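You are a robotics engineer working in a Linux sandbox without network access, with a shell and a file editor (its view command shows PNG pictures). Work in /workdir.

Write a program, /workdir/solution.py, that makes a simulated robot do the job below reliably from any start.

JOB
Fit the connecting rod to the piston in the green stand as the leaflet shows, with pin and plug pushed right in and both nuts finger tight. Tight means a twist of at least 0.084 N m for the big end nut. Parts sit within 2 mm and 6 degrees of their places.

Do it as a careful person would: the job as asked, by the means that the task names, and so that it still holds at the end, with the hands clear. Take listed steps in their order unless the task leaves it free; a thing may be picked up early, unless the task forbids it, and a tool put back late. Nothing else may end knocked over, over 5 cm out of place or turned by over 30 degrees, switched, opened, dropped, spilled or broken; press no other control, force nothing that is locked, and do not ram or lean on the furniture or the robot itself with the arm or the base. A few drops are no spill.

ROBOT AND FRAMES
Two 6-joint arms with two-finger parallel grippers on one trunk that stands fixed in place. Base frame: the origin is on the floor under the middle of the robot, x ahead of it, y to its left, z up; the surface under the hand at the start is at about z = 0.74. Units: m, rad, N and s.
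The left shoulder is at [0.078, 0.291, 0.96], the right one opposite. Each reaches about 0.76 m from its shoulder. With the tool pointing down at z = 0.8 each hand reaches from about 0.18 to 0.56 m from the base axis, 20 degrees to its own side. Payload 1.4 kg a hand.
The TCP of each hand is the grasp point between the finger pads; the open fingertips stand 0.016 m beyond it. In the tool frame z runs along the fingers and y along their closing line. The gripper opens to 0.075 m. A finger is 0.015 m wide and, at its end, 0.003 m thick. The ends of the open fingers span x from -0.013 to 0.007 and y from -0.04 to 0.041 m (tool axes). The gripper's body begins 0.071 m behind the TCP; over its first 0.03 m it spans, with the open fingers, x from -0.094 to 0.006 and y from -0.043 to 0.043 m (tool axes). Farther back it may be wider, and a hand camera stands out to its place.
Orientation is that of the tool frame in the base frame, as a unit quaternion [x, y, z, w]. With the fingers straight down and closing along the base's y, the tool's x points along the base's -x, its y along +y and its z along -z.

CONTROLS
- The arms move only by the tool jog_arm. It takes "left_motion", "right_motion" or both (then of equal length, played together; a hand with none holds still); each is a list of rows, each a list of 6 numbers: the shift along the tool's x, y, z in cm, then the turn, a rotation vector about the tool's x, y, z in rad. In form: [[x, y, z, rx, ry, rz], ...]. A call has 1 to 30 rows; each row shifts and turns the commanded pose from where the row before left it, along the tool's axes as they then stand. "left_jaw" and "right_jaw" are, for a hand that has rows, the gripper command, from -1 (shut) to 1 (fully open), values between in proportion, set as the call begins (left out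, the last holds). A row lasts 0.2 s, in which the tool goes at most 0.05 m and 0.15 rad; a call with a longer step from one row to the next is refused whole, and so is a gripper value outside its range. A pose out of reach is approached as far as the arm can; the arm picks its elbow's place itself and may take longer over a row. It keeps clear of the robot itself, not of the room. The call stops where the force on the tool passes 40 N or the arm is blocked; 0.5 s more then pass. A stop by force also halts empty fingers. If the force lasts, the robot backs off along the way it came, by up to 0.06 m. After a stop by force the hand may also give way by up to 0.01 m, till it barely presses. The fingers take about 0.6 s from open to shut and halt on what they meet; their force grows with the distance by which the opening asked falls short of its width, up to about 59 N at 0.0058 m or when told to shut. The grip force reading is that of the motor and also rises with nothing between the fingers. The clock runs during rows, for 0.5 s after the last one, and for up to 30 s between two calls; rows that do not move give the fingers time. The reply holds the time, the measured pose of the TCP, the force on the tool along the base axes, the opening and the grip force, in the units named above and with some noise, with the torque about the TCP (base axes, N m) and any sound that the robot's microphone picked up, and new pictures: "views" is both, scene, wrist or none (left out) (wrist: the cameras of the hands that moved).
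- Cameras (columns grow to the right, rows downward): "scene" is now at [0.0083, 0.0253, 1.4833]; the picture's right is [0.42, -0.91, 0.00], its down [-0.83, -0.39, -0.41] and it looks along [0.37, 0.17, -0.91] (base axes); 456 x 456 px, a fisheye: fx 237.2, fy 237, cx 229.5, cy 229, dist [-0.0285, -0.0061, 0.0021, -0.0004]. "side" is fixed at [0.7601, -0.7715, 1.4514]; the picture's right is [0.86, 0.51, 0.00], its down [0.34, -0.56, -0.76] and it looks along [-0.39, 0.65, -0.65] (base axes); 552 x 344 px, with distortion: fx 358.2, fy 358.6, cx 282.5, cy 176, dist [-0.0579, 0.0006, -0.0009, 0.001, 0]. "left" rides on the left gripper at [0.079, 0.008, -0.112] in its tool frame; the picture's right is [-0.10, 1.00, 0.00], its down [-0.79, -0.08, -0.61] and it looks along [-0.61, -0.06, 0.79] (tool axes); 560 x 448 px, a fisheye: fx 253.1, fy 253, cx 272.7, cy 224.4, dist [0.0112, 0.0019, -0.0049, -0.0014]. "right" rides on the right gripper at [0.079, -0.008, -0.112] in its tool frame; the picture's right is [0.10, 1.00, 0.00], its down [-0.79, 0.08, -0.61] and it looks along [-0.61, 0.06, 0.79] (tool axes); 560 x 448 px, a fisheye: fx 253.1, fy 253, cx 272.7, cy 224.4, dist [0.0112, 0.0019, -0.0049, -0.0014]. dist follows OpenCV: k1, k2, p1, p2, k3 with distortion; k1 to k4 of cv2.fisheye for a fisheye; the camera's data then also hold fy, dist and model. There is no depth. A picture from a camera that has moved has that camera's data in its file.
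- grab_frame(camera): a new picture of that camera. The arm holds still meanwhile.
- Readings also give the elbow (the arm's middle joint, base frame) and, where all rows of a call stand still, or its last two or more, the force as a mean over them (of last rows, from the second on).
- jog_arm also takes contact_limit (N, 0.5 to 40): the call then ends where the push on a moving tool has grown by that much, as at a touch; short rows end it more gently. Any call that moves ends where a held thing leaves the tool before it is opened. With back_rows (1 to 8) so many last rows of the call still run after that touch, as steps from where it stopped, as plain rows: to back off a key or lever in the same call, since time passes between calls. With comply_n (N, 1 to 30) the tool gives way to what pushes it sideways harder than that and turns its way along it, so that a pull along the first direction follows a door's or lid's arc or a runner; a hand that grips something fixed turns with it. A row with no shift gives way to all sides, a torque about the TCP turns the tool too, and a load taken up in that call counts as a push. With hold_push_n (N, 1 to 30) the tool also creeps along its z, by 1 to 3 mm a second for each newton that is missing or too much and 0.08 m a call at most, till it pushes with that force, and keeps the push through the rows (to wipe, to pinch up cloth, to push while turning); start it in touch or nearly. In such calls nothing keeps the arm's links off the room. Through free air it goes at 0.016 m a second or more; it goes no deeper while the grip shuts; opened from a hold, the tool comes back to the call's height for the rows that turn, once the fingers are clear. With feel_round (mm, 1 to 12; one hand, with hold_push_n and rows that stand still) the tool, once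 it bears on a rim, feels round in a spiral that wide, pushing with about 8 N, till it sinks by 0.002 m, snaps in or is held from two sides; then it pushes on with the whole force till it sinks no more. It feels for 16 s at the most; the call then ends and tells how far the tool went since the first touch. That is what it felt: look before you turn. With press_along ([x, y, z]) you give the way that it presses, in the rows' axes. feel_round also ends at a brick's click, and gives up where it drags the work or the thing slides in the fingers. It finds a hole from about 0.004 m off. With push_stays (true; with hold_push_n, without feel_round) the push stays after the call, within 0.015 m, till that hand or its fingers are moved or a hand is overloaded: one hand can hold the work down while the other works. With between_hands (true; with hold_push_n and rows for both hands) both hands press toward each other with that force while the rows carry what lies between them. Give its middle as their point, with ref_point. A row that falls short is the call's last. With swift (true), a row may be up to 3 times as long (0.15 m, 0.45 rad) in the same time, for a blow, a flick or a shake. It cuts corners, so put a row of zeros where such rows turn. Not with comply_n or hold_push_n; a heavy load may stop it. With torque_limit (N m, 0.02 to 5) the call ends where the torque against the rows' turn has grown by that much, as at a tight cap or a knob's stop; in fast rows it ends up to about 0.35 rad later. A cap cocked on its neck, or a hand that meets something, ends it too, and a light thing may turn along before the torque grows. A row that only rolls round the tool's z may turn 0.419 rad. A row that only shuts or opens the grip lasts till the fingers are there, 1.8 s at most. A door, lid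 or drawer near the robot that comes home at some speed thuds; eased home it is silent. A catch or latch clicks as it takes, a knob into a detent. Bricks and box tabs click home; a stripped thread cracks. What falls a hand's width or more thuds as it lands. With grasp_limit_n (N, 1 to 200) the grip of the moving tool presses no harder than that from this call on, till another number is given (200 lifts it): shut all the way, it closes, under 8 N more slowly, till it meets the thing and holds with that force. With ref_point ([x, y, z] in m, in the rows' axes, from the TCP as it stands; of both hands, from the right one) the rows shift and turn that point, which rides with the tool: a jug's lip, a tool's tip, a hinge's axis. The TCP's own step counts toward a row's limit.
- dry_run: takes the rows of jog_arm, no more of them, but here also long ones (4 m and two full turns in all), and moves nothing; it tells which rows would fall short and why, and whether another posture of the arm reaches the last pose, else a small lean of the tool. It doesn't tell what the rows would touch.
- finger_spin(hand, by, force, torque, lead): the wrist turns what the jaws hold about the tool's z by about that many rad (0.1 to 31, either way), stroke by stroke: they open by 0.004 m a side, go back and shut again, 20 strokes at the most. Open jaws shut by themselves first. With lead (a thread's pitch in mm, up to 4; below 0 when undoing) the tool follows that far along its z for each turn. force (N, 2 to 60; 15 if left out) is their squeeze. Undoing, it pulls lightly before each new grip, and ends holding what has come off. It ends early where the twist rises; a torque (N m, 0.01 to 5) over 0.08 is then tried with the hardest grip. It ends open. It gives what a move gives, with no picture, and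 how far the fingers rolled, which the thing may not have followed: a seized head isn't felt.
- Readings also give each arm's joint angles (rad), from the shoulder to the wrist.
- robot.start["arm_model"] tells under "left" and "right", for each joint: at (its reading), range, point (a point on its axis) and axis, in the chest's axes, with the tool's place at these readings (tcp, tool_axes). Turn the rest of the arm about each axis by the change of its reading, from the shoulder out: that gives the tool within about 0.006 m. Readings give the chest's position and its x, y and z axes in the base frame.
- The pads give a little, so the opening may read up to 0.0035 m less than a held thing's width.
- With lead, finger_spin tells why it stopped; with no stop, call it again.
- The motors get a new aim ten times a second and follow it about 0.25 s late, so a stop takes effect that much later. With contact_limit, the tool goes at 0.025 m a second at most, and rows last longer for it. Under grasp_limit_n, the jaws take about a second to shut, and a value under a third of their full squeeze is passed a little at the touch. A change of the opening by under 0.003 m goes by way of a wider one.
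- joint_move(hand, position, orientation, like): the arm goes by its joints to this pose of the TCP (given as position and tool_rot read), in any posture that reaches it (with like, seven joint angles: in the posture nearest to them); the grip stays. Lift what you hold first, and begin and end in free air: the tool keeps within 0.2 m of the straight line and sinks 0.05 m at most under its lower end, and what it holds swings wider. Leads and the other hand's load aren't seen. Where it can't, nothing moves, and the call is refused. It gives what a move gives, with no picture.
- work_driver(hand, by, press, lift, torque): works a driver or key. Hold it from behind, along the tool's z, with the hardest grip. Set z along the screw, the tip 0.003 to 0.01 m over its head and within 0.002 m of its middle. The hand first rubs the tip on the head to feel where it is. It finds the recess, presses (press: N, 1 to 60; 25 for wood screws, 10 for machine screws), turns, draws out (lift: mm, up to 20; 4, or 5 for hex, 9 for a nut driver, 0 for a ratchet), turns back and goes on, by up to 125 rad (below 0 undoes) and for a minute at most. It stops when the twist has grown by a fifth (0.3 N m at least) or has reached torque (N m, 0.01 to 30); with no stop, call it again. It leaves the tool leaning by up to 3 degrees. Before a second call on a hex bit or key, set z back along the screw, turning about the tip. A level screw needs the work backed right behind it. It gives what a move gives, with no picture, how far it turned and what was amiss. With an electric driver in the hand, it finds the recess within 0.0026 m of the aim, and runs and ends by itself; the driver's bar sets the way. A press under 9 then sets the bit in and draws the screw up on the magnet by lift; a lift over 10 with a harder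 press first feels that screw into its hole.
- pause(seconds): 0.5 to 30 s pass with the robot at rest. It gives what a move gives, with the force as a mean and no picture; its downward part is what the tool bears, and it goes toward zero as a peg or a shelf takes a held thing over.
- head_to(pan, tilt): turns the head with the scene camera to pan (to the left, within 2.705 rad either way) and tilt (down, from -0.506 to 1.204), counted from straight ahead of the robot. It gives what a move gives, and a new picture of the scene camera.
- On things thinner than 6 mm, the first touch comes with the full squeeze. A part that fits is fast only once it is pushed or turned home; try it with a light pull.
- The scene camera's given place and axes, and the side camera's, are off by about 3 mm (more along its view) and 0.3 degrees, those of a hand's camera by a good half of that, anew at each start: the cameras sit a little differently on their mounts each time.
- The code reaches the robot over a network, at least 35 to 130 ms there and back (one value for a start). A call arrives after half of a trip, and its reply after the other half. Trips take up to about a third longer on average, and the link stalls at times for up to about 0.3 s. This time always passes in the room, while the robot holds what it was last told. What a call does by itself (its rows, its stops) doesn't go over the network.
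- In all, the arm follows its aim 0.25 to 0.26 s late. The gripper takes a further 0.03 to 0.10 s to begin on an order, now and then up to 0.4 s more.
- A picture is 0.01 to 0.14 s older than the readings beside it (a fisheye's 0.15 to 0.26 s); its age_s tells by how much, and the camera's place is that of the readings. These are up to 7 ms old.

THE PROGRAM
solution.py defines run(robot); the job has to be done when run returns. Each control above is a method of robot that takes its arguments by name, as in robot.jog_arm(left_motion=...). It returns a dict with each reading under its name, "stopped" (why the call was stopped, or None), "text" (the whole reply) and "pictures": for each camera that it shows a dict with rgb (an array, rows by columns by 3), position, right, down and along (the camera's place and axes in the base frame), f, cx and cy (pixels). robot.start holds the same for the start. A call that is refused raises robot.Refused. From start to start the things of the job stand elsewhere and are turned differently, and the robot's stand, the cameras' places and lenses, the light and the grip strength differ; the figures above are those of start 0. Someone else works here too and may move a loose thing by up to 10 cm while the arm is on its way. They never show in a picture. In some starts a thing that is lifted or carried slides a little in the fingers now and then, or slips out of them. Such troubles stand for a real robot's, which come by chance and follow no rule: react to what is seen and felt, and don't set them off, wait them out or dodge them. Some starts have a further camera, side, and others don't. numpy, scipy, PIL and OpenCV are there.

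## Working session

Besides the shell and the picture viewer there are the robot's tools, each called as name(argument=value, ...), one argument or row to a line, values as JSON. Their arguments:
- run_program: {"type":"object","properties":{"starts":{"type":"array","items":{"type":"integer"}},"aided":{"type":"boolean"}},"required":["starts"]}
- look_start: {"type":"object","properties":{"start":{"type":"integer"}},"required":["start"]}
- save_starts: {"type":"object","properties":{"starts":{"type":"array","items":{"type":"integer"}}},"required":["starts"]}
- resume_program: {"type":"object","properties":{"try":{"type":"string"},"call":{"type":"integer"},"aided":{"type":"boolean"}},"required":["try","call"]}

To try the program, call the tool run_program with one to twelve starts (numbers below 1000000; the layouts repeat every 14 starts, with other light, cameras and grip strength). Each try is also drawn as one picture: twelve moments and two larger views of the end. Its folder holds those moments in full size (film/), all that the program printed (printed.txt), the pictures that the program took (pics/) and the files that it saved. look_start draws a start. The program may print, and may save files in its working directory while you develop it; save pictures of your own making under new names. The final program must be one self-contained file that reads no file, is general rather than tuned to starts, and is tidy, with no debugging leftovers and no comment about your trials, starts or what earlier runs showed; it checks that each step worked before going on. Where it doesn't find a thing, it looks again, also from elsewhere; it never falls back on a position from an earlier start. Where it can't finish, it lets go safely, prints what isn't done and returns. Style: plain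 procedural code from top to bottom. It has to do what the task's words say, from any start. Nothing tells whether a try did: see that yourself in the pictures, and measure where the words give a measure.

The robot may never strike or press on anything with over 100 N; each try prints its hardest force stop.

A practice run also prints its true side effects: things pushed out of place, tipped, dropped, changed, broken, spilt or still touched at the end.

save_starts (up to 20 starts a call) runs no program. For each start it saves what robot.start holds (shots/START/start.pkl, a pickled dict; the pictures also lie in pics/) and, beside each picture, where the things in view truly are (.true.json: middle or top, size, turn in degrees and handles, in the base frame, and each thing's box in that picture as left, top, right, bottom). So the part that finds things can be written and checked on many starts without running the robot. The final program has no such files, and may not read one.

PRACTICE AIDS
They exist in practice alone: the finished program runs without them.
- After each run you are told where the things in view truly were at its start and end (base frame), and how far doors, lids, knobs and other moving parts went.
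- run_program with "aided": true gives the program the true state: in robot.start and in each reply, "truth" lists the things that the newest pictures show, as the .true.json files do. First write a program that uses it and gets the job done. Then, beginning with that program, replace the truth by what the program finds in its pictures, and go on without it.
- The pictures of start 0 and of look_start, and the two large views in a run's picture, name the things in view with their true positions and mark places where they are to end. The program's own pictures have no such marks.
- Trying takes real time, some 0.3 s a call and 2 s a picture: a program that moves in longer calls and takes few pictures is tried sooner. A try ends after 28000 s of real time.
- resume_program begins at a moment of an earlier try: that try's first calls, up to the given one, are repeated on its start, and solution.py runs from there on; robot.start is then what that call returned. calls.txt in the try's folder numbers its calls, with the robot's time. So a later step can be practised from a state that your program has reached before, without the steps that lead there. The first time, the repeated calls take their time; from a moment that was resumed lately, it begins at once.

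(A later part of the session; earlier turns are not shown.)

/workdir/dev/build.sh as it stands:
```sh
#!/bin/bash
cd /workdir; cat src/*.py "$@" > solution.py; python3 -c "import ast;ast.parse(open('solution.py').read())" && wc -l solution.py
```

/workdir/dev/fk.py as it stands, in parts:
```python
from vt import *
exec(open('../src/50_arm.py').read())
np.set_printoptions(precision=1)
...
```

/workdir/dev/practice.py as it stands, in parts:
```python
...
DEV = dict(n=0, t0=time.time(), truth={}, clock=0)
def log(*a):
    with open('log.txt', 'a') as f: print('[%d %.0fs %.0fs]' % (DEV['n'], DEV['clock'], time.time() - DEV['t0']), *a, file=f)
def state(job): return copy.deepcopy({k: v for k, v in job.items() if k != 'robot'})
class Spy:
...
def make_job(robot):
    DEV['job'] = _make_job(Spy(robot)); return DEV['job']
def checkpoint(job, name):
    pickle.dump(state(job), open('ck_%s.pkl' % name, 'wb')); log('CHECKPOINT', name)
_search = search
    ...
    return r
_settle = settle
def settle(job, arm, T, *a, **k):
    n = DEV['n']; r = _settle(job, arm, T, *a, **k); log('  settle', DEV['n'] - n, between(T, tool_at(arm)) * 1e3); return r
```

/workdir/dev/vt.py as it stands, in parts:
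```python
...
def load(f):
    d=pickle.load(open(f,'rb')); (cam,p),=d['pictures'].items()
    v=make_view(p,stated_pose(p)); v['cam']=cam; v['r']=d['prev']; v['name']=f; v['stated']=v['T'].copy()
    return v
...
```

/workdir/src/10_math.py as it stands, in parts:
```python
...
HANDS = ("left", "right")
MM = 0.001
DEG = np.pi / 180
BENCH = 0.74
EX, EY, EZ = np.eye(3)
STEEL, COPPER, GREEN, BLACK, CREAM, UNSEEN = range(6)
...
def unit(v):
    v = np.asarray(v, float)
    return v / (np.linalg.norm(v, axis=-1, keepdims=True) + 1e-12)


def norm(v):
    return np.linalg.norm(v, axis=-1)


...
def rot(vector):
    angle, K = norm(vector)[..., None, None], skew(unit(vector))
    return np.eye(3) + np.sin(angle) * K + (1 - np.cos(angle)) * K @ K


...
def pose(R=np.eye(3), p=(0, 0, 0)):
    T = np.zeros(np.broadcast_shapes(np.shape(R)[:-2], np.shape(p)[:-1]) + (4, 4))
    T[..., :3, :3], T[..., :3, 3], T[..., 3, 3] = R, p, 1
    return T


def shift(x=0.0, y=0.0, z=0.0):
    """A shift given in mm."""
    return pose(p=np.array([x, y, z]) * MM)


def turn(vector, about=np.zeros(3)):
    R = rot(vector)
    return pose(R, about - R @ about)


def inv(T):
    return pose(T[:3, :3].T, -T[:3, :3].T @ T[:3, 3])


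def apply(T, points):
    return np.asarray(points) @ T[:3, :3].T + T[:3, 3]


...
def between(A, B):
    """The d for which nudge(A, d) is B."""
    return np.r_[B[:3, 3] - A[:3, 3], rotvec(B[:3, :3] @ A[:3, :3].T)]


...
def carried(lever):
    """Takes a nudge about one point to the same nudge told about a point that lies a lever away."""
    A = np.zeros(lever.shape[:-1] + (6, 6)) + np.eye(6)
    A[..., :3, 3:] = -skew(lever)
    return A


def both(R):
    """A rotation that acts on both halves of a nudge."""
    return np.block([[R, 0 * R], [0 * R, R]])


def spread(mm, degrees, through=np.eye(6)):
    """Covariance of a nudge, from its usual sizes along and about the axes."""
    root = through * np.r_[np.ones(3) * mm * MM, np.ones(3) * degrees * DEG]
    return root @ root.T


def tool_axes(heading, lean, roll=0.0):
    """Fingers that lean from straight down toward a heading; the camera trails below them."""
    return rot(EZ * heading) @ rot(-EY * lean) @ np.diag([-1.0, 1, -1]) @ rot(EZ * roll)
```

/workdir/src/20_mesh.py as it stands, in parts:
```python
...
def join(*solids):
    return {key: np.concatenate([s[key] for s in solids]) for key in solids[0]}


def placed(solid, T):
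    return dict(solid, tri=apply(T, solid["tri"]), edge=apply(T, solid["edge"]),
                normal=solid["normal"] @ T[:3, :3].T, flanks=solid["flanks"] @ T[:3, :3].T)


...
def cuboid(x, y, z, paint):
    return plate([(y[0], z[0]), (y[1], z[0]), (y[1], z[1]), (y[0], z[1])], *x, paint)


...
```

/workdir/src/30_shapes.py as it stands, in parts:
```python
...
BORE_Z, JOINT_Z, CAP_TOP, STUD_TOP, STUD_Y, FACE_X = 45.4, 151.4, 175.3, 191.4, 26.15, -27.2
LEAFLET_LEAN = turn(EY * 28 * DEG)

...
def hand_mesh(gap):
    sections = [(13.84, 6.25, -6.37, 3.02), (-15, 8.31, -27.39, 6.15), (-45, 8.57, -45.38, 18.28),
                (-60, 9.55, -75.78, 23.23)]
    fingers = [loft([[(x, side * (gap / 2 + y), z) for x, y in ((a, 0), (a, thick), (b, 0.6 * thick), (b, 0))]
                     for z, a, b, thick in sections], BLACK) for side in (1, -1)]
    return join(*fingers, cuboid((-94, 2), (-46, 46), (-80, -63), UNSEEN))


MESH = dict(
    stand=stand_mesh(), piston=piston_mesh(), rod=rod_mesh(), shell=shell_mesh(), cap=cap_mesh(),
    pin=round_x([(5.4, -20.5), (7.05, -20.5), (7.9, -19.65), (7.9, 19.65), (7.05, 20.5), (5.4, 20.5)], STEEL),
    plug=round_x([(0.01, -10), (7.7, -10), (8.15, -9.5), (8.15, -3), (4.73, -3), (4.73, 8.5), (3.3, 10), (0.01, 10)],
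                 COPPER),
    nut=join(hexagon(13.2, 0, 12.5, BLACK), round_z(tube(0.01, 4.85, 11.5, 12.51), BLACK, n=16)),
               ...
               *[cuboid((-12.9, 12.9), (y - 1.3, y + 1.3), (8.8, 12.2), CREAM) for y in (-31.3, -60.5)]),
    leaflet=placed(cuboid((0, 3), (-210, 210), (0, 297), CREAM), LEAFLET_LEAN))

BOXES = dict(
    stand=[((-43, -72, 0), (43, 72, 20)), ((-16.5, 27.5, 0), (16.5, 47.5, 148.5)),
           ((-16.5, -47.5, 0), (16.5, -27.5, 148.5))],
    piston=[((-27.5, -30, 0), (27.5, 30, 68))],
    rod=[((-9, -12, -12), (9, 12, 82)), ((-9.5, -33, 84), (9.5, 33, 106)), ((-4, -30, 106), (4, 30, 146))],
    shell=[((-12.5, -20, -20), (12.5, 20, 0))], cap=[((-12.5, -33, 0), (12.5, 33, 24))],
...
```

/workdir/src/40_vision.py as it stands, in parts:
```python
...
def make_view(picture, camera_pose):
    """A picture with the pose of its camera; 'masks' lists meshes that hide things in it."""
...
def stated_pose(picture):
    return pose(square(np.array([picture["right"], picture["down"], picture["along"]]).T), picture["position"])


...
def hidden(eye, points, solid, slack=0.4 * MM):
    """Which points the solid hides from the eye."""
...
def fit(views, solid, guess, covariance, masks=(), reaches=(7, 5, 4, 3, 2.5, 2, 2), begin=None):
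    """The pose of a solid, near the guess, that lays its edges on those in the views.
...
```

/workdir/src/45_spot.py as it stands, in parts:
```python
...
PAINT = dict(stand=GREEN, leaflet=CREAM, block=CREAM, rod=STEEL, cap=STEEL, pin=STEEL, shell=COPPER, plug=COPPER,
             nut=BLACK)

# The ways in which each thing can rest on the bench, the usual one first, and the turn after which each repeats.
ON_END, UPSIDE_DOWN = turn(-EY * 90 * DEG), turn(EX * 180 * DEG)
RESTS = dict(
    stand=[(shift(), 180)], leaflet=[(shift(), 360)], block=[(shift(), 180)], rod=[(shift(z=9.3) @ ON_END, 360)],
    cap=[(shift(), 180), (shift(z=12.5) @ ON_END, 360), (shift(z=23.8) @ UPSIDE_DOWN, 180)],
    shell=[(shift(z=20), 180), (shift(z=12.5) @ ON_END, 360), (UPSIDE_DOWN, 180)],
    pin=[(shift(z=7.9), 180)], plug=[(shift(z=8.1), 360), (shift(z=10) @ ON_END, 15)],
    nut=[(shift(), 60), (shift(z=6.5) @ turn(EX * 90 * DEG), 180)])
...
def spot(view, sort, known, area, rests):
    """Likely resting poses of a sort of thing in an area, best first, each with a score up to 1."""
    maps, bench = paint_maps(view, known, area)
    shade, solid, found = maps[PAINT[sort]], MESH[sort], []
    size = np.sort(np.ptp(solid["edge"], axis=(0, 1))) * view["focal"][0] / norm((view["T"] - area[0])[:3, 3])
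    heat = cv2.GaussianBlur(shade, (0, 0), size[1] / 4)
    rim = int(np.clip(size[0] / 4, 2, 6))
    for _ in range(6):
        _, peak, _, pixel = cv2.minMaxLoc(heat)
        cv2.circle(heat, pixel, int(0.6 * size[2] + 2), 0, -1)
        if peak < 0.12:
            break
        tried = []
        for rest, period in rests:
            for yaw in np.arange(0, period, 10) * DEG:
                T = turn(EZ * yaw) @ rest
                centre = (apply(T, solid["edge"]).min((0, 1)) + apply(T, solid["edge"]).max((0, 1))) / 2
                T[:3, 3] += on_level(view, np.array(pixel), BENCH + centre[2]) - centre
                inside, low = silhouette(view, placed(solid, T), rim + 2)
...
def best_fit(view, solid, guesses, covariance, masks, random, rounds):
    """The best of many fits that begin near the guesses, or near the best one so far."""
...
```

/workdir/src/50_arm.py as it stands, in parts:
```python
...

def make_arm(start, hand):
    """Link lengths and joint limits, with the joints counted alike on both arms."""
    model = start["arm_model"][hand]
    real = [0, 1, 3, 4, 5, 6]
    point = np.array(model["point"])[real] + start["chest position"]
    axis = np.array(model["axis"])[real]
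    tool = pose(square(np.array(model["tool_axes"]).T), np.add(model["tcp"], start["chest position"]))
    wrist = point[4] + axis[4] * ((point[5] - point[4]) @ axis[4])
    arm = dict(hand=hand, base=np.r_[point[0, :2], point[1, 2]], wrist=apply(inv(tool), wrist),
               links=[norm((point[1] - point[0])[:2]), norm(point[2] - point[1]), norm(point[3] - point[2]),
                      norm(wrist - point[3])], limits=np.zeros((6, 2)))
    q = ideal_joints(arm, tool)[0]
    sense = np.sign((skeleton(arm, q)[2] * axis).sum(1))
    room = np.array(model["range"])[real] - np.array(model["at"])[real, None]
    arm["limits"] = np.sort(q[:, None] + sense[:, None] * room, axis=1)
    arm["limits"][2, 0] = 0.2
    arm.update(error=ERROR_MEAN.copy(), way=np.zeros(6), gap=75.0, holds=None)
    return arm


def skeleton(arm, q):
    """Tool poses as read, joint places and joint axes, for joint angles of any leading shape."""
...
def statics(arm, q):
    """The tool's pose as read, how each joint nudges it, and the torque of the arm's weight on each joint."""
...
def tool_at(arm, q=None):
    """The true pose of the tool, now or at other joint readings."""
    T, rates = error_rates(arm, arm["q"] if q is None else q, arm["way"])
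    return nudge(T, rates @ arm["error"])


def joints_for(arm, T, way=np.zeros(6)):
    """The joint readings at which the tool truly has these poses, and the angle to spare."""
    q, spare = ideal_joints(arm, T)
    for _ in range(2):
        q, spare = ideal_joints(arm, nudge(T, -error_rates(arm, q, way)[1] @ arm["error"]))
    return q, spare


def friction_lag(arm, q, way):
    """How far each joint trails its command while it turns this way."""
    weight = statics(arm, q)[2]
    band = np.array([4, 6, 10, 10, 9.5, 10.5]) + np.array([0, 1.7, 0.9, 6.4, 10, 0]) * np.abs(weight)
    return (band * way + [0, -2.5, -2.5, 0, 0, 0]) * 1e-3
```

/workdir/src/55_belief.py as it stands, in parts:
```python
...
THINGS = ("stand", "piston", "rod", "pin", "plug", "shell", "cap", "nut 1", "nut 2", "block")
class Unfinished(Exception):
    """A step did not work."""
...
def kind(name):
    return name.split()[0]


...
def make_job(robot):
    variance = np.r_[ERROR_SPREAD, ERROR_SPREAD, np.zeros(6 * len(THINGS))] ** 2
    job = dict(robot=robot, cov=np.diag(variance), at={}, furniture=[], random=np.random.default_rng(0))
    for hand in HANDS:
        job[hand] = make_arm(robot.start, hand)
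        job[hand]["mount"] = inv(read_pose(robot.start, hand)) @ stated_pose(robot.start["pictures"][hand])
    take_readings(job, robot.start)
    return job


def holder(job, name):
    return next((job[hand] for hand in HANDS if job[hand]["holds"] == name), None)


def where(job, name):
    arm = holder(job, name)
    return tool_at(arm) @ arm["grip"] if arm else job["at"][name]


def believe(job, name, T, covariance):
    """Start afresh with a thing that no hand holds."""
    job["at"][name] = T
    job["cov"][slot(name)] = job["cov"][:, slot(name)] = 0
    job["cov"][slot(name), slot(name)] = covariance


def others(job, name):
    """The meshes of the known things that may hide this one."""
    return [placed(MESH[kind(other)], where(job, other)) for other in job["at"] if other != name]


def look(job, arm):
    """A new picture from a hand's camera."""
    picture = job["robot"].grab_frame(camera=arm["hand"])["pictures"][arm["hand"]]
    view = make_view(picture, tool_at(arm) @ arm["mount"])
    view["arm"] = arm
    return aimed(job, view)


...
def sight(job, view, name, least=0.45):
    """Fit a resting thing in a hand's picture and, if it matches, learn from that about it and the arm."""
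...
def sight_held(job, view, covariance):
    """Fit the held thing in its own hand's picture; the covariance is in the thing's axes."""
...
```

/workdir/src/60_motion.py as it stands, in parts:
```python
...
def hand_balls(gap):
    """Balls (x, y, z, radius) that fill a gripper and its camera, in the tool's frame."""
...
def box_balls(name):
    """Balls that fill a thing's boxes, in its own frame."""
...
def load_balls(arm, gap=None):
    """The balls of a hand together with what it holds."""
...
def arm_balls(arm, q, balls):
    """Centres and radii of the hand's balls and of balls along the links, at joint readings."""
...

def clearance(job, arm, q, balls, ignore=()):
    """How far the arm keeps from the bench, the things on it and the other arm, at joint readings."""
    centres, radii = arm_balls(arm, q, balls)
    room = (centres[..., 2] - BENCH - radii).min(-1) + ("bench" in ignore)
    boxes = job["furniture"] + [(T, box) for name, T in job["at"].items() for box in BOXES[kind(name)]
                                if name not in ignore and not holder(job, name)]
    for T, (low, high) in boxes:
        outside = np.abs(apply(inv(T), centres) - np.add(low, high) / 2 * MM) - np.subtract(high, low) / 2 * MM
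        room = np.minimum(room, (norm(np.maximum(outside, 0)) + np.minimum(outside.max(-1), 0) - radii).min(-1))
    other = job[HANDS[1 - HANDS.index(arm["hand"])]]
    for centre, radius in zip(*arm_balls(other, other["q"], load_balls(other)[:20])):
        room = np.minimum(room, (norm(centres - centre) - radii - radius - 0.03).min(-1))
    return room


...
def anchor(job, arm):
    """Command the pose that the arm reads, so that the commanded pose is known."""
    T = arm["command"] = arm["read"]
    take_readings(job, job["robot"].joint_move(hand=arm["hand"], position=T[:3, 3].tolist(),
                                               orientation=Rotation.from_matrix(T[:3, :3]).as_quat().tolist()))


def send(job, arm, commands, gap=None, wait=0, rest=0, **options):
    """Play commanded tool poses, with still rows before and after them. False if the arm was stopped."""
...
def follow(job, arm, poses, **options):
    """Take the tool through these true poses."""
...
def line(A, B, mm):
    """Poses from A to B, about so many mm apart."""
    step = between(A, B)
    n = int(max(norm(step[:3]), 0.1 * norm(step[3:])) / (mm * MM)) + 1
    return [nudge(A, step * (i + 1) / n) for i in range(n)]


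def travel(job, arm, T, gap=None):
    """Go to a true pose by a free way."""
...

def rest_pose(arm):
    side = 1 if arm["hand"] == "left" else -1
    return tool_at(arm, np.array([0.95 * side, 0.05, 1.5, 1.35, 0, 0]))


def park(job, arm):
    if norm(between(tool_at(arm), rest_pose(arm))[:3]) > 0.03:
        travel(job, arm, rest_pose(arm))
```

```bash
cd /workdir; python3 - <<'E'
s=open('src/30_shapes.py').read()
s=s.replace('leaflet=placed(cuboid((0, 3), (-210, 210), (0, 297), CREAM), LEAFLET_LEAN))','''leaflet=join(placed(cuboid((0, 3), (-211, 211), (0, 302), CREAM), LEAFLET_LEAN),
                 cuboid((0, 193), (-211, 211), (0, 3), UNSEEN)))''')
s=s.replace("LEAFLET_LEAN = turn(EY * 28 * DEG)","LEAFLET_LEAN = shift(z=5) @ turn(EY * 30.3 * DEG)")
open('src/30_shapes.py','w').write(s)
s=open('src/45_spot.py').read()
s=s.replace('''    heat = cv2.GaussianBlur(shade, (0, 0), size[1] / 4)
''','''    heat = cv2.GaussianBlur(shade, (0, 0), size[1] / 4) * cv2.blur(bench, (int(2 * size[2]) + 3,) * 2)
''').replace("if peak < 0.12:","if peak < 0.02:")
open('src/45_spot.py','w').write(s)
s=open('src/50_arm.py').read()
s=s.replace("band = np.array([4, 6,","band = np.array([6, 6,")
s=s.replace('''

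def make_arm(''','''
STIFFNESS = np.array([80, 80, 80, 10, 10, 10])


def make_arm(''')
s=s.replace("* 1e-3\n\nSTIFFNESS","* 1e-3\nSTIFFNESS")
open('src/50_arm.py','w').write(s)
s=open('src/60_motion.py').read()
a=s.index('def settle'); b=s.index('def rest_pose')
s=s[:a]+'''def step_joints(job, arm, steps, more=0.0, **options):
    """Turn some joints by small angles; the others are left to their friction, which holds them still."""
    before, way = arm["q"], np.sign(steps)
    done = send(job, arm, skeleton(arm, before + steps + friction_lag(arm, before, way) + more * way)[0], **options)
    arm["way"] = np.clip(arm["way"] + (arm["q"] - before) / 0.002, -1, 1)
    return done


def point_rates(arm, point):
    """How each joint nudges the tool, told about a point of the tool's frame."""
    return carried(tool_at(arm)[:3, :3] @ point) @ statics(arm, arm["q"])[1]


def trim(job, arm, point, target, within=0.5, above=None):
    """Bring a point of the tool to a target, to within so many mm, by the shoulder and two wrist joints.

    With above, the point stays about that many mm higher, on the arc along which the shoulder will lower it."""
    joints, more, last = [1, 3, 4], np.zeros(6), np.zeros(6)
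    for _ in range(14):
        rates = point_rates(arm, point)[:3, joints] / MM
        angles = np.linalg.solve(rates, (target - apply(tool_at(arm), point)) / MM)
        allowed = within / norm(rates.T)
        if above is not None:
            angles[0] += above / rates[2, 0]
            allowed[0] = 0.5 * above / norm(rates[:, 0])
        step = np.zeros(6)
        step[joints] = angles * (np.abs(angles) > allowed)
        if not step.any() or norm(rates @ angles) > 15:
            break
        more = np.where(step * last > 0.5 * last ** 2, more + 0.002, 0.0)
        step_joints(job, arm, step[None], more)
        last = step
    return not step.any()


def lower(job, arm, point, mm):
    """Lower a point of the tool by the shoulder alone, which adds no sideways jitter."""
    step = np.eye(6)[1] * -mm * MM / point_rates(arm, point)[2, 1]
    step_joints(job, arm, np.linspace(0, 1, int(abs(mm) / 2) + 2)[1:, None] * step)


def bear(job, arm, T, point, loads, **options):
    """From a true pose, bear with each load in turn (force and torque, base axes) at a point of the tool."""
    q = joints_for(arm, T, arm["way"])[0]
    give = np.array(loads) @ point_rates(arm, point) / STIFFNESS
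    return send(job, arm, skeleton(arm, q + give + friction_lag(arm, q, np.tanh(give / 0.004)))[0], **options)


def set_gap(job, arm, gap, **options):
    """Open or shut the fingers with the arm at rest."""
    send(job, arm, [], gap=gap, wait=4, **options)


'''+s[b:]
open('src/60_motion.py','w').write(s)
s=open('dev/practice.py').read()
a=s.index('_settle =')
s=s[:a]+'''_trim = trim
def trim(job, arm, point, target, *a, **k):
    n = DEV['n']; r = _trim(job, arm, point, target, *a, **k); log('  trim', r, DEV['n'] - n, (apply(tool_at(arm), point) - target) * 1e3); return r
def restore(robot, path):
    job = make_job(robot) if 'arm_model' in robot.start and len(robot.start.get('pictures', ())) > 2 else dict(robot=Spy(robot))
    job.update(pickle.load(open('/workdir/runs/' + path, 'rb'))); DEV['job'] = job; DEV['n'] = job.pop('n', 0)
    return job
'''
s=s.replace("pickle.dump(state(job), open('ck_","pickle.dump(dict(state(job), n=DEV['n']), open('ck_")
open('dev/practice.py','w').write(s)
E
cat > src/70_find.py <<'E'
# ---------------------------------------------------------------- finding things

def on_bench(mm, degrees):
    """Covariance of a thing that rests on something level."""
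    return spread([mm, mm, 0.3], [0.3, 0.3, degrees])


def scene_view(job, pan):
    for hand in HANDS:
        park(job, job[hand])
    job["robot"].head_to(pan=float(pan), tilt=0.9)
    picture = job["robot"].grab_frame(camera="scene")["pictures"]["scene"]
    return make_view(picture, stated_pose(picture))


def bearing(point, origin=np.zeros(3)):
    return np.arctan2(point[1] - origin[1], point[0] - origin[0])


def find_stand(job):
    solid = join(MESH["stand"], MESH["piston"])
    for pan in (0, -0.5, 0.5, -1, 1):
        view = scene_view(job, pan)
        area = (turn(EZ * pan) @ shift(520, 0, BENCH / MM), (0.27, 0.5))
        guesses = [T for _, T in spot(view, "stand", [], area, RESTS["stand"])[:3]]
        T, score = best_fit(view, solid, guesses, spread([12, 12, 0.01], [0.01, 0.01, 6]), [], job["random"], 12)
        if score > 0.55:
            T = T if T[:2, 0] @ T[:2, 3] > 0 else T @ turn(EZ * np.pi)
            believe(job, "stand", T, spread(0, 0))
            believe(job, "piston", T, spread([0.4, 0.4, 0.1], [0.1, 0.1, 2]))
            job["furniture"] = [(T, ((290, -1500, 0), (400, 1500, 600)))]
            return
    raise Unfinished("the green stand was not found")


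def find_leaflet(job):
    """The leaflet stands close to the work, so the arms must know where."""
    stand = job["at"]["stand"]
    for aside in (-0.1, 0.2, -0.4):
        view = scene_view(job, bearing(stand[:3, 3]) + aside)
        facing = [(pose(stand[:3, :3]) @ turn(-EZ * 30 * DEG), 70)]
        guesses = [T for _, T in spot(view, "leaflet", others(job, None), (stand @ shift(600), (0.5, 1.0)), facing)]
        T, score = best_fit(view, MESH["leaflet"], guesses, spread([25, 25, 0.01], [0.01, 0.01, 6]),
                            others(job, None), job["random"], 40)
        if score > 0.5:
            job["leaflet"] = placed(MESH["leaflet"], T)
            job["furniture"] += [(T @ LEAFLET_LEAN, ((-3, -215, 0), (20, 215, 305))),
                                 (T, ((0, -215, 0), (195, 215, 8)))]
            return
    raise Unfinished("the leaflet was not found")


def work_area(job):
    return job["at"]["stand"] @ shift(-70), (0.29, 0.5)


def survey(job, names):
    """Look over the bench with the head's camera and note where these loose things lie now."""
    stand = job["at"]["stand"]
    view = scene_view(job, bearing(stand[:3, 3]) + job["random"].uniform(-0.15, 0.15))
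    known = [job["leaflet"]] + [placed(MESH[kind(n)], T) for n, T in job["at"].items() if n not in names]
    for name in sorted(names, key=lambda n: ["block", "rod", "shell", "cap", "pin", "plug", "nut"].index(kind(n))):
        sort = kind(name)
        found = [T for score, T in spot(view, sort, known, work_area(job), RESTS[sort][:1]) if score > SPOTTED[sort]]
        same = [T for T in found if name in job["at"] and norm(middle(name, T) - middle(name, job["at"][name])) < 0.014]
        if found and not same:
            believe(job, name, fit([view], MESH[sort], found[0], on_bench(6, 8), known, (3, 2, 2))[0], on_bench(5, 15))
        log('survey', name, len(found), len(same), job['at'][name][:3, 3] * 1e3 if name in job['at'] else None)
        if name in job["at"]:
            known.append(placed(MESH[sort], job["at"][name]))
        known += [placed(MESH[sort], T) for T in same[:1]]


def middle(name, T):
    edges = MESH[kind(name)]["edge"]
    return apply(T, (edges.min((0, 1)) + edges.max((0, 1))) / 2)


def viewpoint(job, arm, point, direction, distance, name=None, margin=0.025):
    """A free tool pose whose camera sees a point from about this direction and distance, and how far off that is."""
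    random, n = job["random"], 1500
    R = tool_axes((bearing(point, arm["base"]) + random.uniform(-1.5, 1.5, n))[:, None],
                  random.uniform(-0.3, 1.3, (n, 1)), random.normal(0, 0.25, (n, 1)))
    sight_line = R @ rot(-EY * 18 * DEG) @ EZ
    away = distance * np.exp(np.abs(random.normal(0, 0.3, n)))
    eye = point - sight_line * away[:, None]
    T = pose(R, eye - R @ arm["mount"][:3, 3])
    q, spare = joints_for(arm, T)
    cost = norm(sight_line - unit(direction)) + 1.5 * np.log(away / distance) + 0.1 * norm(q[:, 4:])
    best = [i for i in np.argsort(cost) if spare[i] > 0.1][:200]
    hiding = join(job["leaflet"], *others(job, name))
    for i, room in zip(best, clearance(job, arm, q[best], load_balls(arm, 75))):
        if room > margin and (name == "stand" or not hidden(eye[i], point + 0.004 * np.eye(3), hiding).any()):
            return T[i], cost[i]
    return None, np.inf


def calibrate(job, arm):
    """Learn where the camera sits from the fingers in its picture, and the arm's errors from views of the stand."""
    views = []
    for gap in (40, 75):
        set_gap(job, arm, gap)
        views.append((dict(look(job, arm), T=arm["mount"], masks=[], only=BLACK), arm["gap"]))
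    doubt = spread([1.5, 1.5, 3], 0.17, carried(-arm["mount"][:3, 3]) @ both(arm["mount"][:3, :3]))
    for view, gap in views:
        fingers, _, score = fit([view], hand_mesh(gap), np.eye(4), doubt, reaches=(10, 7, 5, 3, 2, 2))
        log('mount', gap, fingers[:3, 3] * 1e3, score)
    arm["mount"] = inv(fingers) @ arm["mount"]
    stand, seen = job["at"]["stand"], 0
    centre = apply(stand, [0, 0, 0.075])
    for aside, down, distance in ((0, 45, 0.28), (25, 30, 0.22), (-30, 50, 0.22), (-25, 15, 0.21), (30, 55, 0.2),
                                  (35, 15, 0.2), (0, 65, 0.22), (0, 20, 0.19)):
        heading = (bearing(centre, arm["base"]) + bearing(stand[:3, 0])) / 2 + aside * DEG
        T, _ = viewpoint(job, arm, centre, rot(EZ * heading) @ rot(EY * down * DEG) @ EX, distance, "stand",
                         0.025 if seen else 0.05)
        if T is not None:
            travel(job, arm, T)
            seen += sight(job, look(job, arm), "stand")
    arm["ready"] = seen >= 4


def recognise(job, view, name, reach):
    """Find a loose thing anew in a hand's picture, within a reach of where it was believed to be."""
    sort, known = kind(name), others(job, name) + [job["leaflet"]]
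    area = (pose(p=[*middle(name, job["at"][name])[:2], BENCH]), (reach, reach))
    guesses = [turn(EZ * yaw * DEG, middle(name, T)) @ T for score, T in spot(view, sort, known, area, RESTS[sort])[:2]
               for yaw in ((0, -20, 20, 45, 70, 90, 110, 135) if sort in ("shell", "nut") else (0,)) if score > 0.2]
    T, score = best_fit(view, MESH[sort], guesses, spread([3, 3, 1.5], [1, 1, 8]), known, job["random"], 3 * bool(guesses))
    log('recognise', name, len(guesses), score)
    if score < 0.45:
        return False
    if sort in ("block", "pin") and T[:3, 0] @ job["at"]["stand"][:3, 0] < 0:
        T = T @ turn(EZ * np.pi)
    believe(job, name, T, on_bench(2, 3) + spread(0, [3, 0, 0], both(T[:3, :3])) * (sort == "shell"))
    return sight(job, view, name)


def close_view(job, name, attempt, arms=None):
    """A picture of a thing from above; each further attempt is from elsewhere."""
    point = middle(name, job["at"][name])
    direction = -EZ + 0.7 * bool(attempt) * rot(EZ * 2.1 * attempt) @ EX
    distance = (0.21 if name in ("rod", "block") else 0.17) + 0.02 * attempt
    choices = [(*viewpoint(job, arm, point, direction, distance, name), arm) for arm in arms or ready_arms(job)]
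    T, _, arm = min(choices, key=lambda choice: choice[1])
    if T is None:
        raise Unfinished("no hand gets a view of the " + name)
    travel(job, use(job, arm), T, gap=75)
    return look(job, arm)


def ready_arms(job):
    return [job[hand] for hand in HANDS if job[hand]["ready"]]


def use(job, arm):
    """Clear the other arm out of this one's way."""
    park(job, job[HANDS[1 - HANDS.index(arm["hand"])]])
    return arm


def loose(job):
    """The things that lie free on the bench itself."""
    return [name for name in THINGS[2:] if name not in job["fitted"] + job["racked"]]


def locate(job, name):
    """Find a loose thing exactly."""
    for attempt in range(5):
        if attempt or name not in job["at"]:
            survey(job, loose(job))
        if name in job["racked"]:
            view = close_view(job, "block", attempt) if "block" in job["at"] else None
            if view and recognise(job, view, "block", 0.16):
                for part, place in (("pin", shift(0, 49.6, 17.7)), ("plug", shift(1.3, 4.2, 17.7))):
                    if part in job["racked"]:
                        believe(job, part, job["at"]["block"] @ place, spread([1.5, 1.5, 0.5], [0.5, 0.5, 1]))
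                if sight(job, view, name):
                    return
                if attempt:
                    job["racked"].remove(name)
        elif name in job["at"] and recognise(job, close_view(job, name, attempt), name, 0.16 if name == "rod" else 0.07):
            return
    raise Unfinished("the %s was not found" % name)


E
sed -i 's/^# The ways in which each thing can rest/SPOTTED = dict(block=0.5, rod=0.42, cap=0.33, pin=0.3, shell=0.15, plug=0.1, nut=0.25)\n\n&/' src/45_spot.py
python3 - <<'E'
s=open('/workdir/src/45_spot.py').read()
s=s.replace("nut=BLACK)\n\nSPOTTED","nut=BLACK)\nSPOTTED")
open('/workdir/src/45_spot.py','w').write(s)
s=open('/workdir/src/55_belief.py').read()
s=s.replace('at={}, furniture=[], random=np.random.default_rng(0))','at={}, furniture=[], fitted=[], racked=["pin", "plug"],\n               random=np.random.default_rng(0))')
open('/workdir/src/55_belief.py','w').write(s)
E
cat > src/80_pick.py <<'E'
# ---------------------------------------------------------------- picking things up

TIP = np.array([0, 0, 13.8]) * MM
HALF_TURN = turn(EZ * np.pi)
SEAT = {"rod": shift(z=BORE_Z), "pin": shift(z=BORE_Z), "plug": shift(-17.5, 0, BORE_Z), "shell": shift(z=JOINT_Z),
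        "cap": shift(z=JOINT_Z), "nut 1": shift(0, STUD_Y, CAP_TOP), "nut 2": shift(0, -STUD_Y, CAP_TOP)}
STANDOFF = dict(rod=shift(z=42), pin=shift(-60), plug=shift(-32), shell=shift(z=32), cap=shift(z=50), nut=shift(z=26))

# How each thing is held for fitting: the fingertips' place in its frame, the width between them, the leans allowed.
FITTING_GRASP = dict(rod=((4.5, 0, 48), 17, (70, 66, 73)), pin=((-11, 0, -1.5), 15.8, (45, 48, 42)),
                     plug=((-5.5, 0, -1), 16.3, (45, 48, 42)), shell=((-9.8, 0, -4), 40, (46, 50, 42, 38)),
                     cap=((3, 0, 8.5), 66, (45, 50, 40, 35)), nut=((4.5, 0, 7.2), 13, (48, 51, 44, 40, 35)))


def grasp_pose(tip, heading, lean, side_tilt=0):
    """A tool pose from the fingertips' place (mm) and angles in degrees."""
    R = rot(EZ * heading * DEG) @ rot(EX * side_tilt * DEG) @ tool_axes(0, lean * DEG)
    return pose(R, np.array(tip) * MM - R @ TIP)


def likenesses(name):
    """The turns after which a thing is the same as before, or becomes so when it is gripped."""
    if kind(name) == "nut":
        return [turn(EZ * yaw * DEG) for yaw in range(0, 360, 15) if yaw % 60 != 30]
    return [shift()] if name == "plug" else [shift(), HALF_TURN]


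def stroke_range(job, arm, name, G):
    """The headings about its stud, from the stand's x, between which an arm can turn a nut."""
    headings = np.arange(-75, 76, 5) * DEG
    seats = job["at"]["stand"] @ SEAT[name] @ pose(rot(EZ * headings[:, None]))
    good = headings[(joints_for(arm, np.array([seats @ G, seats @ shift(z=20) @ G]))[1] > 0.1).all(0)]
    return (good.min(), good.max()) if len(good) else (0, 0)


def can_fit(job, arm, name, G):
    if kind(name) == "nut":
        return np.ptp(stroke_range(job, arm, name, G)) > 62 * DEG
    seat = job["at"]["stand"] @ SEAT[name]
    q, spare = joints_for(arm, np.array([seat @ STANDOFF[name] @ G, seat @ G]))
    ignore = ["stand", "piston", name] + job["fitted"]
    return spare.min() > 0.08 and clearance(job, arm, q, hand_balls(40), ignore).min() > 0.003


def fitting_grasps(job, name):
    """The arms and grasps with which a thing can be fitted: (arm, likeness, tool in the thing's frame, width, cost)."""
    tip, width, leans = FITTING_GRASP[kind(name)]
    return [(arm, S, grasp_pose(tip, 0, lean), width, 0.15 * rank + 0.3 * abs(np.sin(3 * bearing(S[:3, 0]))))
            for arm in ready_arms(job) for rank, lean in enumerate(leans)
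            if can_fit(job, arm, name, grasp_pose(tip, 0, lean)) for S in likenesses(name)]


def shifting_grasps(job, name):
    """Grasps that are good enough to move a thing to a handier place on the bench."""
    T = job["at"][name]
    level = pose(rot(EZ * (bearing(T[:3, 2]) if name == "rod" else bearing(T[:3, 0]))), [*T[:2, 3], BENCH])
    places = dict(rod=[((62, 0), 0, 18)], cap=[((0, 0), 0, 66), ((0, 0), 90, 25)], shell=[((0, 0), 90, 25)],
                  nut=[((0, 0), yaw, 13) for yaw in range(0, 180, 20)], pin=[((0, 0), 0, 16)], plug=[((-6.5, 0), 0, 16)])
    floor = 11 if name in job["racked"] else 2.5
    grasps = []
    for (at, yaw, width), back, lean in itertools.product(places[kind(name)], (0, 180), (0, 15, 30, 40, 48)):
        G = inv(T) @ level @ shift(*at) @ turn(EZ * (yaw + back) * DEG) @ grasp_pose(
            (lean / 11, 0, floor + 6.3 * np.sin(lean * DEG)), 0, lean)
        grasps += [(arm, shift(), G, width, lean / 100) for arm in ready_arms(job)]
    return grasps


def strain(arm, tools):
    """How awkward it is for an arm to grasp at these tool poses and lift from them; infinite out of reach."""
    q, spare = joints_for(arm, np.array([tools, shift(z=25) @ tools]))
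    spare = spare.min(0)
    return np.where(spare > 0.06, 0.1 * norm(q[0, ..., 4:]) ** 2 + 0.08 / np.maximum(spare, 0.06), np.inf)


def opening(width):
    return min(width + 16, 75)


def has_room(job, arm, name, T, width):
    """Whether the open hand can come down to this tool pose."""
    q = joints_for(arm, np.array([shift(z=z) @ T for z in (0, 12, 25)]))[0]
    balls = hand_balls(opening(width))
    support = ["bench", "block"] if name in job["racked"] else ["bench"]
    return (clearance(job, arm, q, balls, [name]).min() > -0.001
            and clearance(job, arm, q, balls, [name] + support).min() > 0.004)


def best_grasps(job, name, T, grasps):
    """Those of the grasps that can be made on the thing at this pose, best first."""
    costs = [cost + strain(arm, T @ S @ G) for arm, S, G, _, cost in grasps]
    for i in np.argsort(costs):
        arm, S, G, width, _ = grasps[i]
        if np.isfinite(costs[i]) and has_room(job, arm, name, T @ S @ G, width):
            yield grasps[i]


def handier_place(job, name, fitting):
    """A grasp and a free place on the bench to which it takes the thing, so that a fitting grasp can be made there."""
    T, stand = job["at"][name], job["at"]["stand"]
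    centre, balls = middle(name, T), box_balls(name)
    moves = [(apply(stand, [x, y, 0]) - centre, yaw * DEG) for x in np.arange(-0.27, -0.05, 0.03)
             for y in np.arange(-0.33, 0.34, 0.03) for yaw in range(-160, 181, 20)]
    steps, yaws = np.array([m[0] for m in moves]) * [1, 1, 0], np.array([m[1] for m in moves])
    places = pose(rot(EZ * yaws[:, None]), centre + steps) @ pose(p=-centre) @ T
    room = box_room(job, np.einsum("pij,nj->pni", places[:, :3, :3], balls[:, :3]) + places[:, None, :3, 3],
                    balls[:, 3], [name])
    keep = (room > 0.025) & ((centre + steps)[:, 0] > 0.3)
    places, cost = places[keep], (norm(steps) + 0.1 * np.abs(yaws) + 0.01 / np.maximum(room, 0.01))[keep]
    cost += np.min([c + strain(arm, places @ S @ G) for arm, S, G, _, c in fitting if c < 0.31], axis=0, initial=np.inf)
    starts = list(itertools.islice(best_grasps(job, name, T, shifting_grasps(job, name)), 12))
    total = np.array([cost + c + strain(arm, T @ G) + strain(arm, places @ G) for arm, _, G, _, c in starts])
    for i, k in zip(*np.unravel_index(np.argsort(total, axis=None)[:400], total.shape or (0, 0))):
        arm, _, G, width, _ = starts[i]
        if (np.isfinite(total[i, k]) and has_room(job, arm, name, places[k] @ G, width)
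                and next(best_grasps(job, name, places[k], fitting), None)):
            return starts[i], places[k]
    raise Unfinished("no hand can take the %s where it lies" % name)


def grasp(job, name, arm, S, G, width):
    """Take a thing and lift it a little. False if it is no longer there or did not stay in the fingers."""
    job["at"][name] = job["at"][name] @ S
    travel(job, use(job, arm), shift(z=25) @ job["at"][name] @ G, gap=opening(width))
    if not sight(job, look(job, arm), name):
        return False
    T = job["at"][name] @ G
    follow(job, arm, line(shift(z=25) @ T, shift(z=1) @ T, 4))
    trim(job, arm, TIP, apply(T, TIP), 0.7)
    set_gap(job, arm, 0, grasp_limit_n=30)
    send(job, arm, [], wait=2)
    arm["holds"], arm["grip"] = name, inv(tool_at(arm)) @ job["at"][name]
    arm["grip"][1] = inv(G)[1]
    arm["grip"][:3, :3] = inv(G)[:3, :3]
    follow(job, arm, line(tool_at(arm), shift(z=30) @ T, 5))
    log('grasp', name, arm['hand'], arm['gap'], between(inv(G), arm['grip']) * 1e3)
    if abs(arm["gap"] - width + 1) < 4 and sight_held(job, look(job, arm), spread(1.5, [3, 5, 3])):
        if name in job["racked"]:
            job["racked"].remove(name)
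        return True
    put_down(job, arm, T, width)
    return False


def release(job, arm, gap):
    name = arm["holds"]
    T, arm["holds"] = where(job, name), None
    believe(job, name, T, spread(2, 3))
    step_joints(job, arm, np.zeros((1, 6)))
    set_gap(job, arm, gap)


def put_down(job, arm, T, width):
    """Lower the tool to this pose, let go and rise again."""
    follow(job, arm, line(tool_at(arm), T, 4))
    release(job, arm, opening(width))
    follow(job, arm, line(tool_at(arm), shift(z=30) @ T, 8))


def pick(job, name):
    """Take a thing with a grasp in which it can be fitted, after moving it to a handier place if need be."""
    for _ in range(7):
        locate(job, name)
        fitting = fitting_grasps(job, name)
        if not fitting:
            raise Unfinished("no hand can bring the %s to its place" % name)
        direct = next(best_grasps(job, name, job["at"][name], fitting), None)
        (arm, S, G, width, _), place = (direct, None) if direct else handier_place(job, name, fitting)
        log('plan', name, arm['hand'], None if direct else (place[:3, 3] * 1e3, place[:3, 2]))
        if grasp(job, name, arm, S, G, width):
            if direct:
                return arm
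            travel(job, arm, shift(z=25) @ place @ G)
            put_down(job, arm, place @ G, width)
    raise Unfinished("the %s could not be picked up" % name)


E
python3 - <<'E'
s=open('/workdir/src/60_motion.py').read()
a=s.index('def clearance'); b=s.index('    other = job[HANDS[1')
s=s[:a]+'''def box_room(job, centres, radii, ignore):
    """How far balls keep from the furniture and the things that no hand holds."""
    boxes = job["furniture"] + [(T, box) for name, T in job["at"].items() for box in BOXES[kind(name)]
                                if name not in ignore and not holder(job, name)]
    room = np.ones(centres.shape[:-2])
    for T, (low, high) in boxes:
        outside = np.abs(apply(inv(T), centres) - np.add(low, high) / 2 * MM) - np.subtract(high, low) / 2 * MM
        room = np.minimum(room, (norm(np.maximum(outside, 0)) + np.minimum(outside.max(-1), 0) - radii).min(-1))
    return room


def clearance(job, arm, q, balls, ignore=()):
    """How far the arm keeps from the bench, the things on it and the other arm, at joint readings."""
    centres, radii = arm_balls(arm, q, balls)
    room = np.minimum((centres[..., 2] - BENCH - radii).min(-1) + ("bench" in ignore),
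                      box_room(job, centres, radii, ignore))
'''+s[b:]
open('/workdir/src/60_motion.py','w').write(s)
E
cat > dev/x2.py <<'E'
def run(robot):
    job = make_job(robot)
    for h in HANDS: anchor(job, job[h])
    find_stand(job); find_leaflet(job); survey(job, loose(job))
    for h in HANDS: calibrate(job, use(job, job[h]))
    checkpoint(job, 'cal')
    arm = pick(job, 'rod')
    checkpoint(job, 'rod')
    seat = job['at']['stand'] @ SEAT['rod']
    travel(job, arm, seat @ STANDOFF['rod'] @ inv(arm['grip']))
    v = look(job, arm); sight(job, v, 'stand'); sight_held(job, v, spread(1.5, [3, 5, 3]))
    checkpoint(job, 'hover')
E
dev/build.sh dev/practice.py dev/x2.py
cat > dev/t4.py <<'E'
from lib import *
import lib
lib.log=lambda *a: None
class Fake:
    def grab_frame(self,camera): return self.d
    def head_to(self,pan,tilt): self.d=pickle.load(open(f'../runs/007_start{s}/p{6 if pan<-.35 else 8 if pan>.35 else 10:04d}.pkl','rb'))
lib.park=lambda *a: None
J={}
for s in range(12):
    R=Fake(); R.start=pickle.load(open(f'../shots/{s}/start.pkl','rb')); job=make_job(R); t0=time.time(); out=[]
    for h in HANDS: job[h]['ready']=True; job[h]['q']=joints_for(job[h],rest_pose(job[h]))[0]
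    try:
        find_stand(job); find_leaflet(job); survey(job,loose(job))
    except Unfinished as e: print(s,e); continue
    T=job['at']['block']; T=job['at']['block']=T if T[:3,0]@job['at']['stand'][:3,0]>0 else T@HALF_TURN
    job['at']['pin']=T@shift(0,49.6,17.7); job['at']['plug']=T@shift(1.3,4.2,17.7)
    print(s,'%.0fs'%(time.time()-t0),[n for n in THINGS if n not in job['at']]); job.pop('robot'); J[s]=job
pickle.dump(J,open('layouts.pkl','wb'))
E
cat > dev/t5.py <<'E'
from lib import *
J=pickle.load(open('layouts.pkl','rb'))
for s,job in J.items():
    out=[]; t0=time.time()
    for name in THINGS[2:9]:
        if name not in job['at']: continue
        F=fitting_grasps(job,name)
        if not F: out.append(name+':NOFIT'); continue
        d=next(best_grasps(job,name,job['at'][name],F),None)
        try: out.append(name+':'+(d[0]['hand'][0] if d else 'via-'+handier_place(job,name,F)[0][0]['hand'][0]))
        except (Unfinished,ValueError): out.append(name+':NONE')
        job['at'][name]=job['at']['stand']@SEAT[name]; job['fitted'].append(name)
    print(s,'%.0fs'%(time.time()-t0),*out)
E
cd dev; python3 t4.py && python3 t5.py
```

```text
1461 solution.py
0 3s []
1 3s []
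2 3s []
3 3s ['rod']
4 3s []
5 3s []
6 3s []
7 3s []
8 3s []
9 3s []
10 3s []
11 3s []
0 1s rod:via-l pin:r plug:r shell:l cap:l nut 1:r nut 2:r
1 4s rod:via-l pin:r plug:r shell:NONE cap:r nut 1:r nut 2:NONE
2 1s rod:via-l pin:r plug:r shell:l cap:l nut 1:l nut 2:l
3 0s pin:r plug:r shell:r cap:r nut 1:r nut 2:r
4 1s rod:l pin:l plug:l shell:via-l cap:via-l nut 1:l nut 2:l
5 1s rod:via-l pin:r plug:r shell:r cap:l nut 1:r nut 2:r
6 2s rod:via-l pin:r plug:r shell:NONE cap:l nut 1:r nut 2:r
7 2s rod:via-l pin:l plug:l shell:l cap:l nut 1:via-r nut 2:l
8 2s rod:via-l pin:l plug:l shell:via-r cap:r nut 1:r nut 2:r
9 1s rod:via-l pin:l plug:r shell:l cap:l nut 1:l nut 2:l
10 1s rod:r pin:r plug:r shell:r cap:via-l nut 1:r nut 2:r
11 2s rod:via-l pin:r plug:r shell:via-r cap:via-l nut 1:r nut 2:r
```

run_program(
  starts=[0,10],
  aided=true,
)

```text
start 0: the program crashed; ended at 133 s after 71 calls; force stops 0; side effects: none; picture: runs/009_start0/film.png
truly, at the start (base frame, m): connecting rod middle [0.432, 0.104, 0.749], turned -76.0 degrees; gudgeon pin middle [0.45, -0.119, 0.758], turned -76.0 degrees; pin plug middle [0.462, -0.163, 0.758], turned -76.0 degrees; bearing shell middle [0.437, -0.025, 0.75], turned 27.0 degrees; rod cap middle [0.402, 0.307, 0.752], turned -13.0 degrees; big end nut middle [0.645, -0.196, 0.746], turned 20.0 degrees; big end nut middle [0.617, -0.313, 0.746], turned 2.0 degrees; engine piston middle [0.57, 0.0, 0.781], turned -90.0 degrees; pin block middle [0.462, -0.167, 0.747], turned -76.0 degrees
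truly, at the end (base frame, m): connecting rod middle [0.432, 0.104, 0.749], turned -76.0 degrees; gudgeon pin middle [0.45, -0.119, 0.758], turned -76.0 degrees; pin plug middle [0.462, -0.163, 0.758], turned -76.0 degrees; bearing shell middle [0.437, -0.025, 0.75], turned 27.0 degrees; rod cap middle [0.402, 0.307, 0.752], turned -13.0 degrees; big end nut middle [0.645, -0.196, 0.746], turned 20.0 degrees; big end nut middle [0.617, -0.313, 0.746], turned 2.0 degrees; engine piston middle [0.57, 0.0, 0.781], turned -90.0 degrees; pin block middle [0.462, -0.167, 0.747], turned -76.0 degrees
Traceback (most recent call last):
  File "solution.py", line 1456, in run
    arm = pick(job, 'rod')
  File "solution.py", line 1404, in pick
    (arm, S, G, width, _), place = (direct, None) if direct else handier_place(job, name, fitting)
                                                                 ~~~~~~~~~~~~~^^^^^^^^^^^^^^^^^^^^
  File "solution.py", line 1354, in handier_place
    raise Unfinished("no hand can take the %s where it lies" % name)
<run_path>.Unfinished: no hand can take the rod where it lies

start 10: the program ran to its end; ended at 184 s after 107 calls; force stops 0; side effects: cr rod is still touched; picture: runs/009_start10/film.png
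truly, at the start (base frame, m): connecting rod middle [0.459, 0.091, 0.749], turned -107.0 degrees; gudgeon pin middle [0.407, -0.115, 0.758], turned -79.0 degrees; pin plug middle [0.418, -0.159, 0.758], turned -79.0 degrees; bearing shell middle [0.539, -0.11, 0.75], turned -47.0 degrees; rod cap middle [0.54, 0.319, 0.752], turned -155.0 degrees; big end nut middle [0.62, -0.187, 0.746], turned 132.0 degrees; big end nut middle [0.556, -0.237, 0.746], turned -108.0 degrees; pin block middle [0.417, -0.163, 0.747], turned -79.0 degrees; engine piston middle [0.62, -0.05, 0.781], turned -90.0 degrees
truly, at the end (base frame, m): connecting rod middle [0.611, -0.05, 0.878], turned 89.0 degrees; gudgeon pin middle [0.407, -0.115, 0.758], turned -79.0 degrees; pin plug middle [0.418, -0.159, 0.758], turned -79.0 degrees; bearing shell middle [0.539, -0.11, 0.75], turned -47.0 degrees; rod cap middle [0.54, 0.319, 0.752], turned -155.0 degrees; big end nut middle [0.62, -0.187, 0.746], turned 132.0 degrees; big end nut middle [0.556, -0.237, 0.746], turned -108.0 degrees; engine piston middle [0.62, -0.05, 0.781], turned -91.0 degrees; pin block middle [0.417, -0.163, 0.747], turned -79.0 degrees; leaflet middle [0.814, -0.388, 0.873], turned -77.0 degrees
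```

```bash
cd /workdir; cut -c1-150 runs/009_start0/log.txt
```

```text
[10 14s 27s] survey block 2 0 [ 458.4 -160.3  740. ]
[10 14s 27s] survey rod 2 0 [492.4 126.7 749.3]
[10 14s 28s] survey shell 1 0 [433.  -16.9 760. ]
[10 14s 28s] survey cap 2 0 [397.7 316.3 740. ]
[10 14s 28s] survey nut 1 2 0 [ 615.9 -305.7  740. ]
[10 14s 28s] survey nut 2 1 0 [ 640.3 -187.2  740. ]
[14 19s 37s] mount 40.0 [ 0.9 -1.   1.7] 0.7921238991726272
[14 19s 37s] mount 75.0 [ 0.3 -1.   2.2] 0.7440455164791206
[16 24s 45s]   fit ['stand'] 0.73 [  2.1   5.5 -12.3  35.6  27.3   6.2]
[18 26s 49s]   fit ['stand'] 0.24 [-0.3  1.  -1.4 -1.6  0.8  3.8]
[20 29s 55s]   fit ['stand'] 0.31 [  0.4  -0.7   1.   -0.1  -8.9 -10.8]
[22 33s 62s]   fit ['stand'] 0.77 [ 0.4 -6.   0.8 -1.1 -8.2 -1.1]
[24 38s 70s]   fit ['stand'] 0.44 [-2.1 -4.2  2.2 -1.7 -3.  -1. ]
[26 42s 75s]   fit ['stand'] 0.32 [-2.  -0.3 -1.3 -4.1 -3.9  2.9]
[28 45s 81s]   fit ['stand'] 0.28 [ -0.2  -4.4  -3.5  -1.9   0.6 -11. ]
[30 49s 87s]   fit ['stand'] 0.73 [ 0.5 -4.3  0.1 -6.7 -4.5 -1. ]
[35 57s 99s] mount 40.0 [-0.1 -0.4 -3.7] 0.515578997576069
[35 57s 99s] mount 75.0 [-1.8 -0.  -0.9] 0.6013919546096701
[37 62s 107s]   fit ['stand'] 0.71 [ 5.7  1.4 -3.1 27.  -0.5 36.6]
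[39 65s 111s]   fit ['stand'] 0.29 [ 1.1 -1.3  0.9 -4.6 -0.7  8.3]
[41 68s 116s]   fit ['stand'] 0.45 [  0.1   1.5   3.7  -4.3 -15.9  -2.3]
[43 71s 121s]   fit ['stand'] 0.77 [-5.9  3.6 -1.   9.   3.1  6. ]
[45 74s 126s]   fit ['stand'] 0.21 [-2.1  2.  -0.1  5.   9.8 -6.2]
[47 78s 132s]   fit ['stand'] 0.15 [ 1.7  0.6 -0.8 -1.3 -3.8 -2.8]
[49 83s 139s]   fit ['stand'] 0.46 [ -0.2   3.8   2.7   2.8 -10.2  10. ]
[51 87s 145s]   fit ['stand'] 0.12 [-0.1 -1.5  0.2 -0.9 -1.3 -0.8]
[51 87s 145s] CHECKPOINT cal
[53 90s 151s] recognise rod 1 0.6191780065619804
[53 90s 151s]   fit ['rod'] 0.64 [-0.   0.2  0.1  3.1 -0.9  1.8]
[53 90s 152s] plan rod right (array([386.6, 100.6, 744.4]), array([-0.9,  0.4,  0. ]))
[55 94s 156s]   fit ['rod'] 0.23 [-0.4  1.2 -0.6  0.9  0.4  0.1]
[57 96s 162s] recognise rod 2 0.43949872601630985
[60 104s 173s] survey block 2 2 [ 458.4 -160.3  740. ]
[60 104s 173s] survey rod 2 1 [483.9 127.4 744.4]
[60 104s 173s] survey shell 1 1 [433.  -16.9 760. ]
[60 104s 173s] survey cap 2 2 [397.7 316.3 740. ]
[60 104s 173s] survey nut 1 2 1 [ 615.9 -305.7  740. ]
[60 104s 173s] survey nut 2 1 1 [ 640.3 -187.2  740. ]
[63 115s 187s] recognise rod 2 0.6013298015970492
[63 115s 187s]   fit ['rod'] 0.60 [-0.   0.  -0.   4.3  0.4 -0.3]
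[63 115s 188s] plan rod right (array([386.1,  99.5, 746.3]), array([-0.9,  0.5, -0. ]))
[65 122s 196s]   fit ['rod'] 0.27 [-1.9  3.9 -0.4  1.2 -0.3  2.6]
[67 124s 201s] recognise rod 2 0.47558981587891663
[67 124s 201s]   fit ['rod'] 0.64 [-0.5  3.5 -0.4 -2.2  0.7 33. ]
[67 124s 202s] plan rod right (array([386.5, 100.3, 745.4]), array([-0.9,  0.5, -0. ]))
[69 128s 207s]   fit ['rod'] 0.16 [-0.1  0.9  0.7  0.8 -0.3  0.1]
[71 133s 216s] recognise rod 2 0.7479908891824499
[71 133s 216s]   fit ['rod'] 0.74 [-0.1  0.  -0.3  0.9  1.3 -0.1]
```

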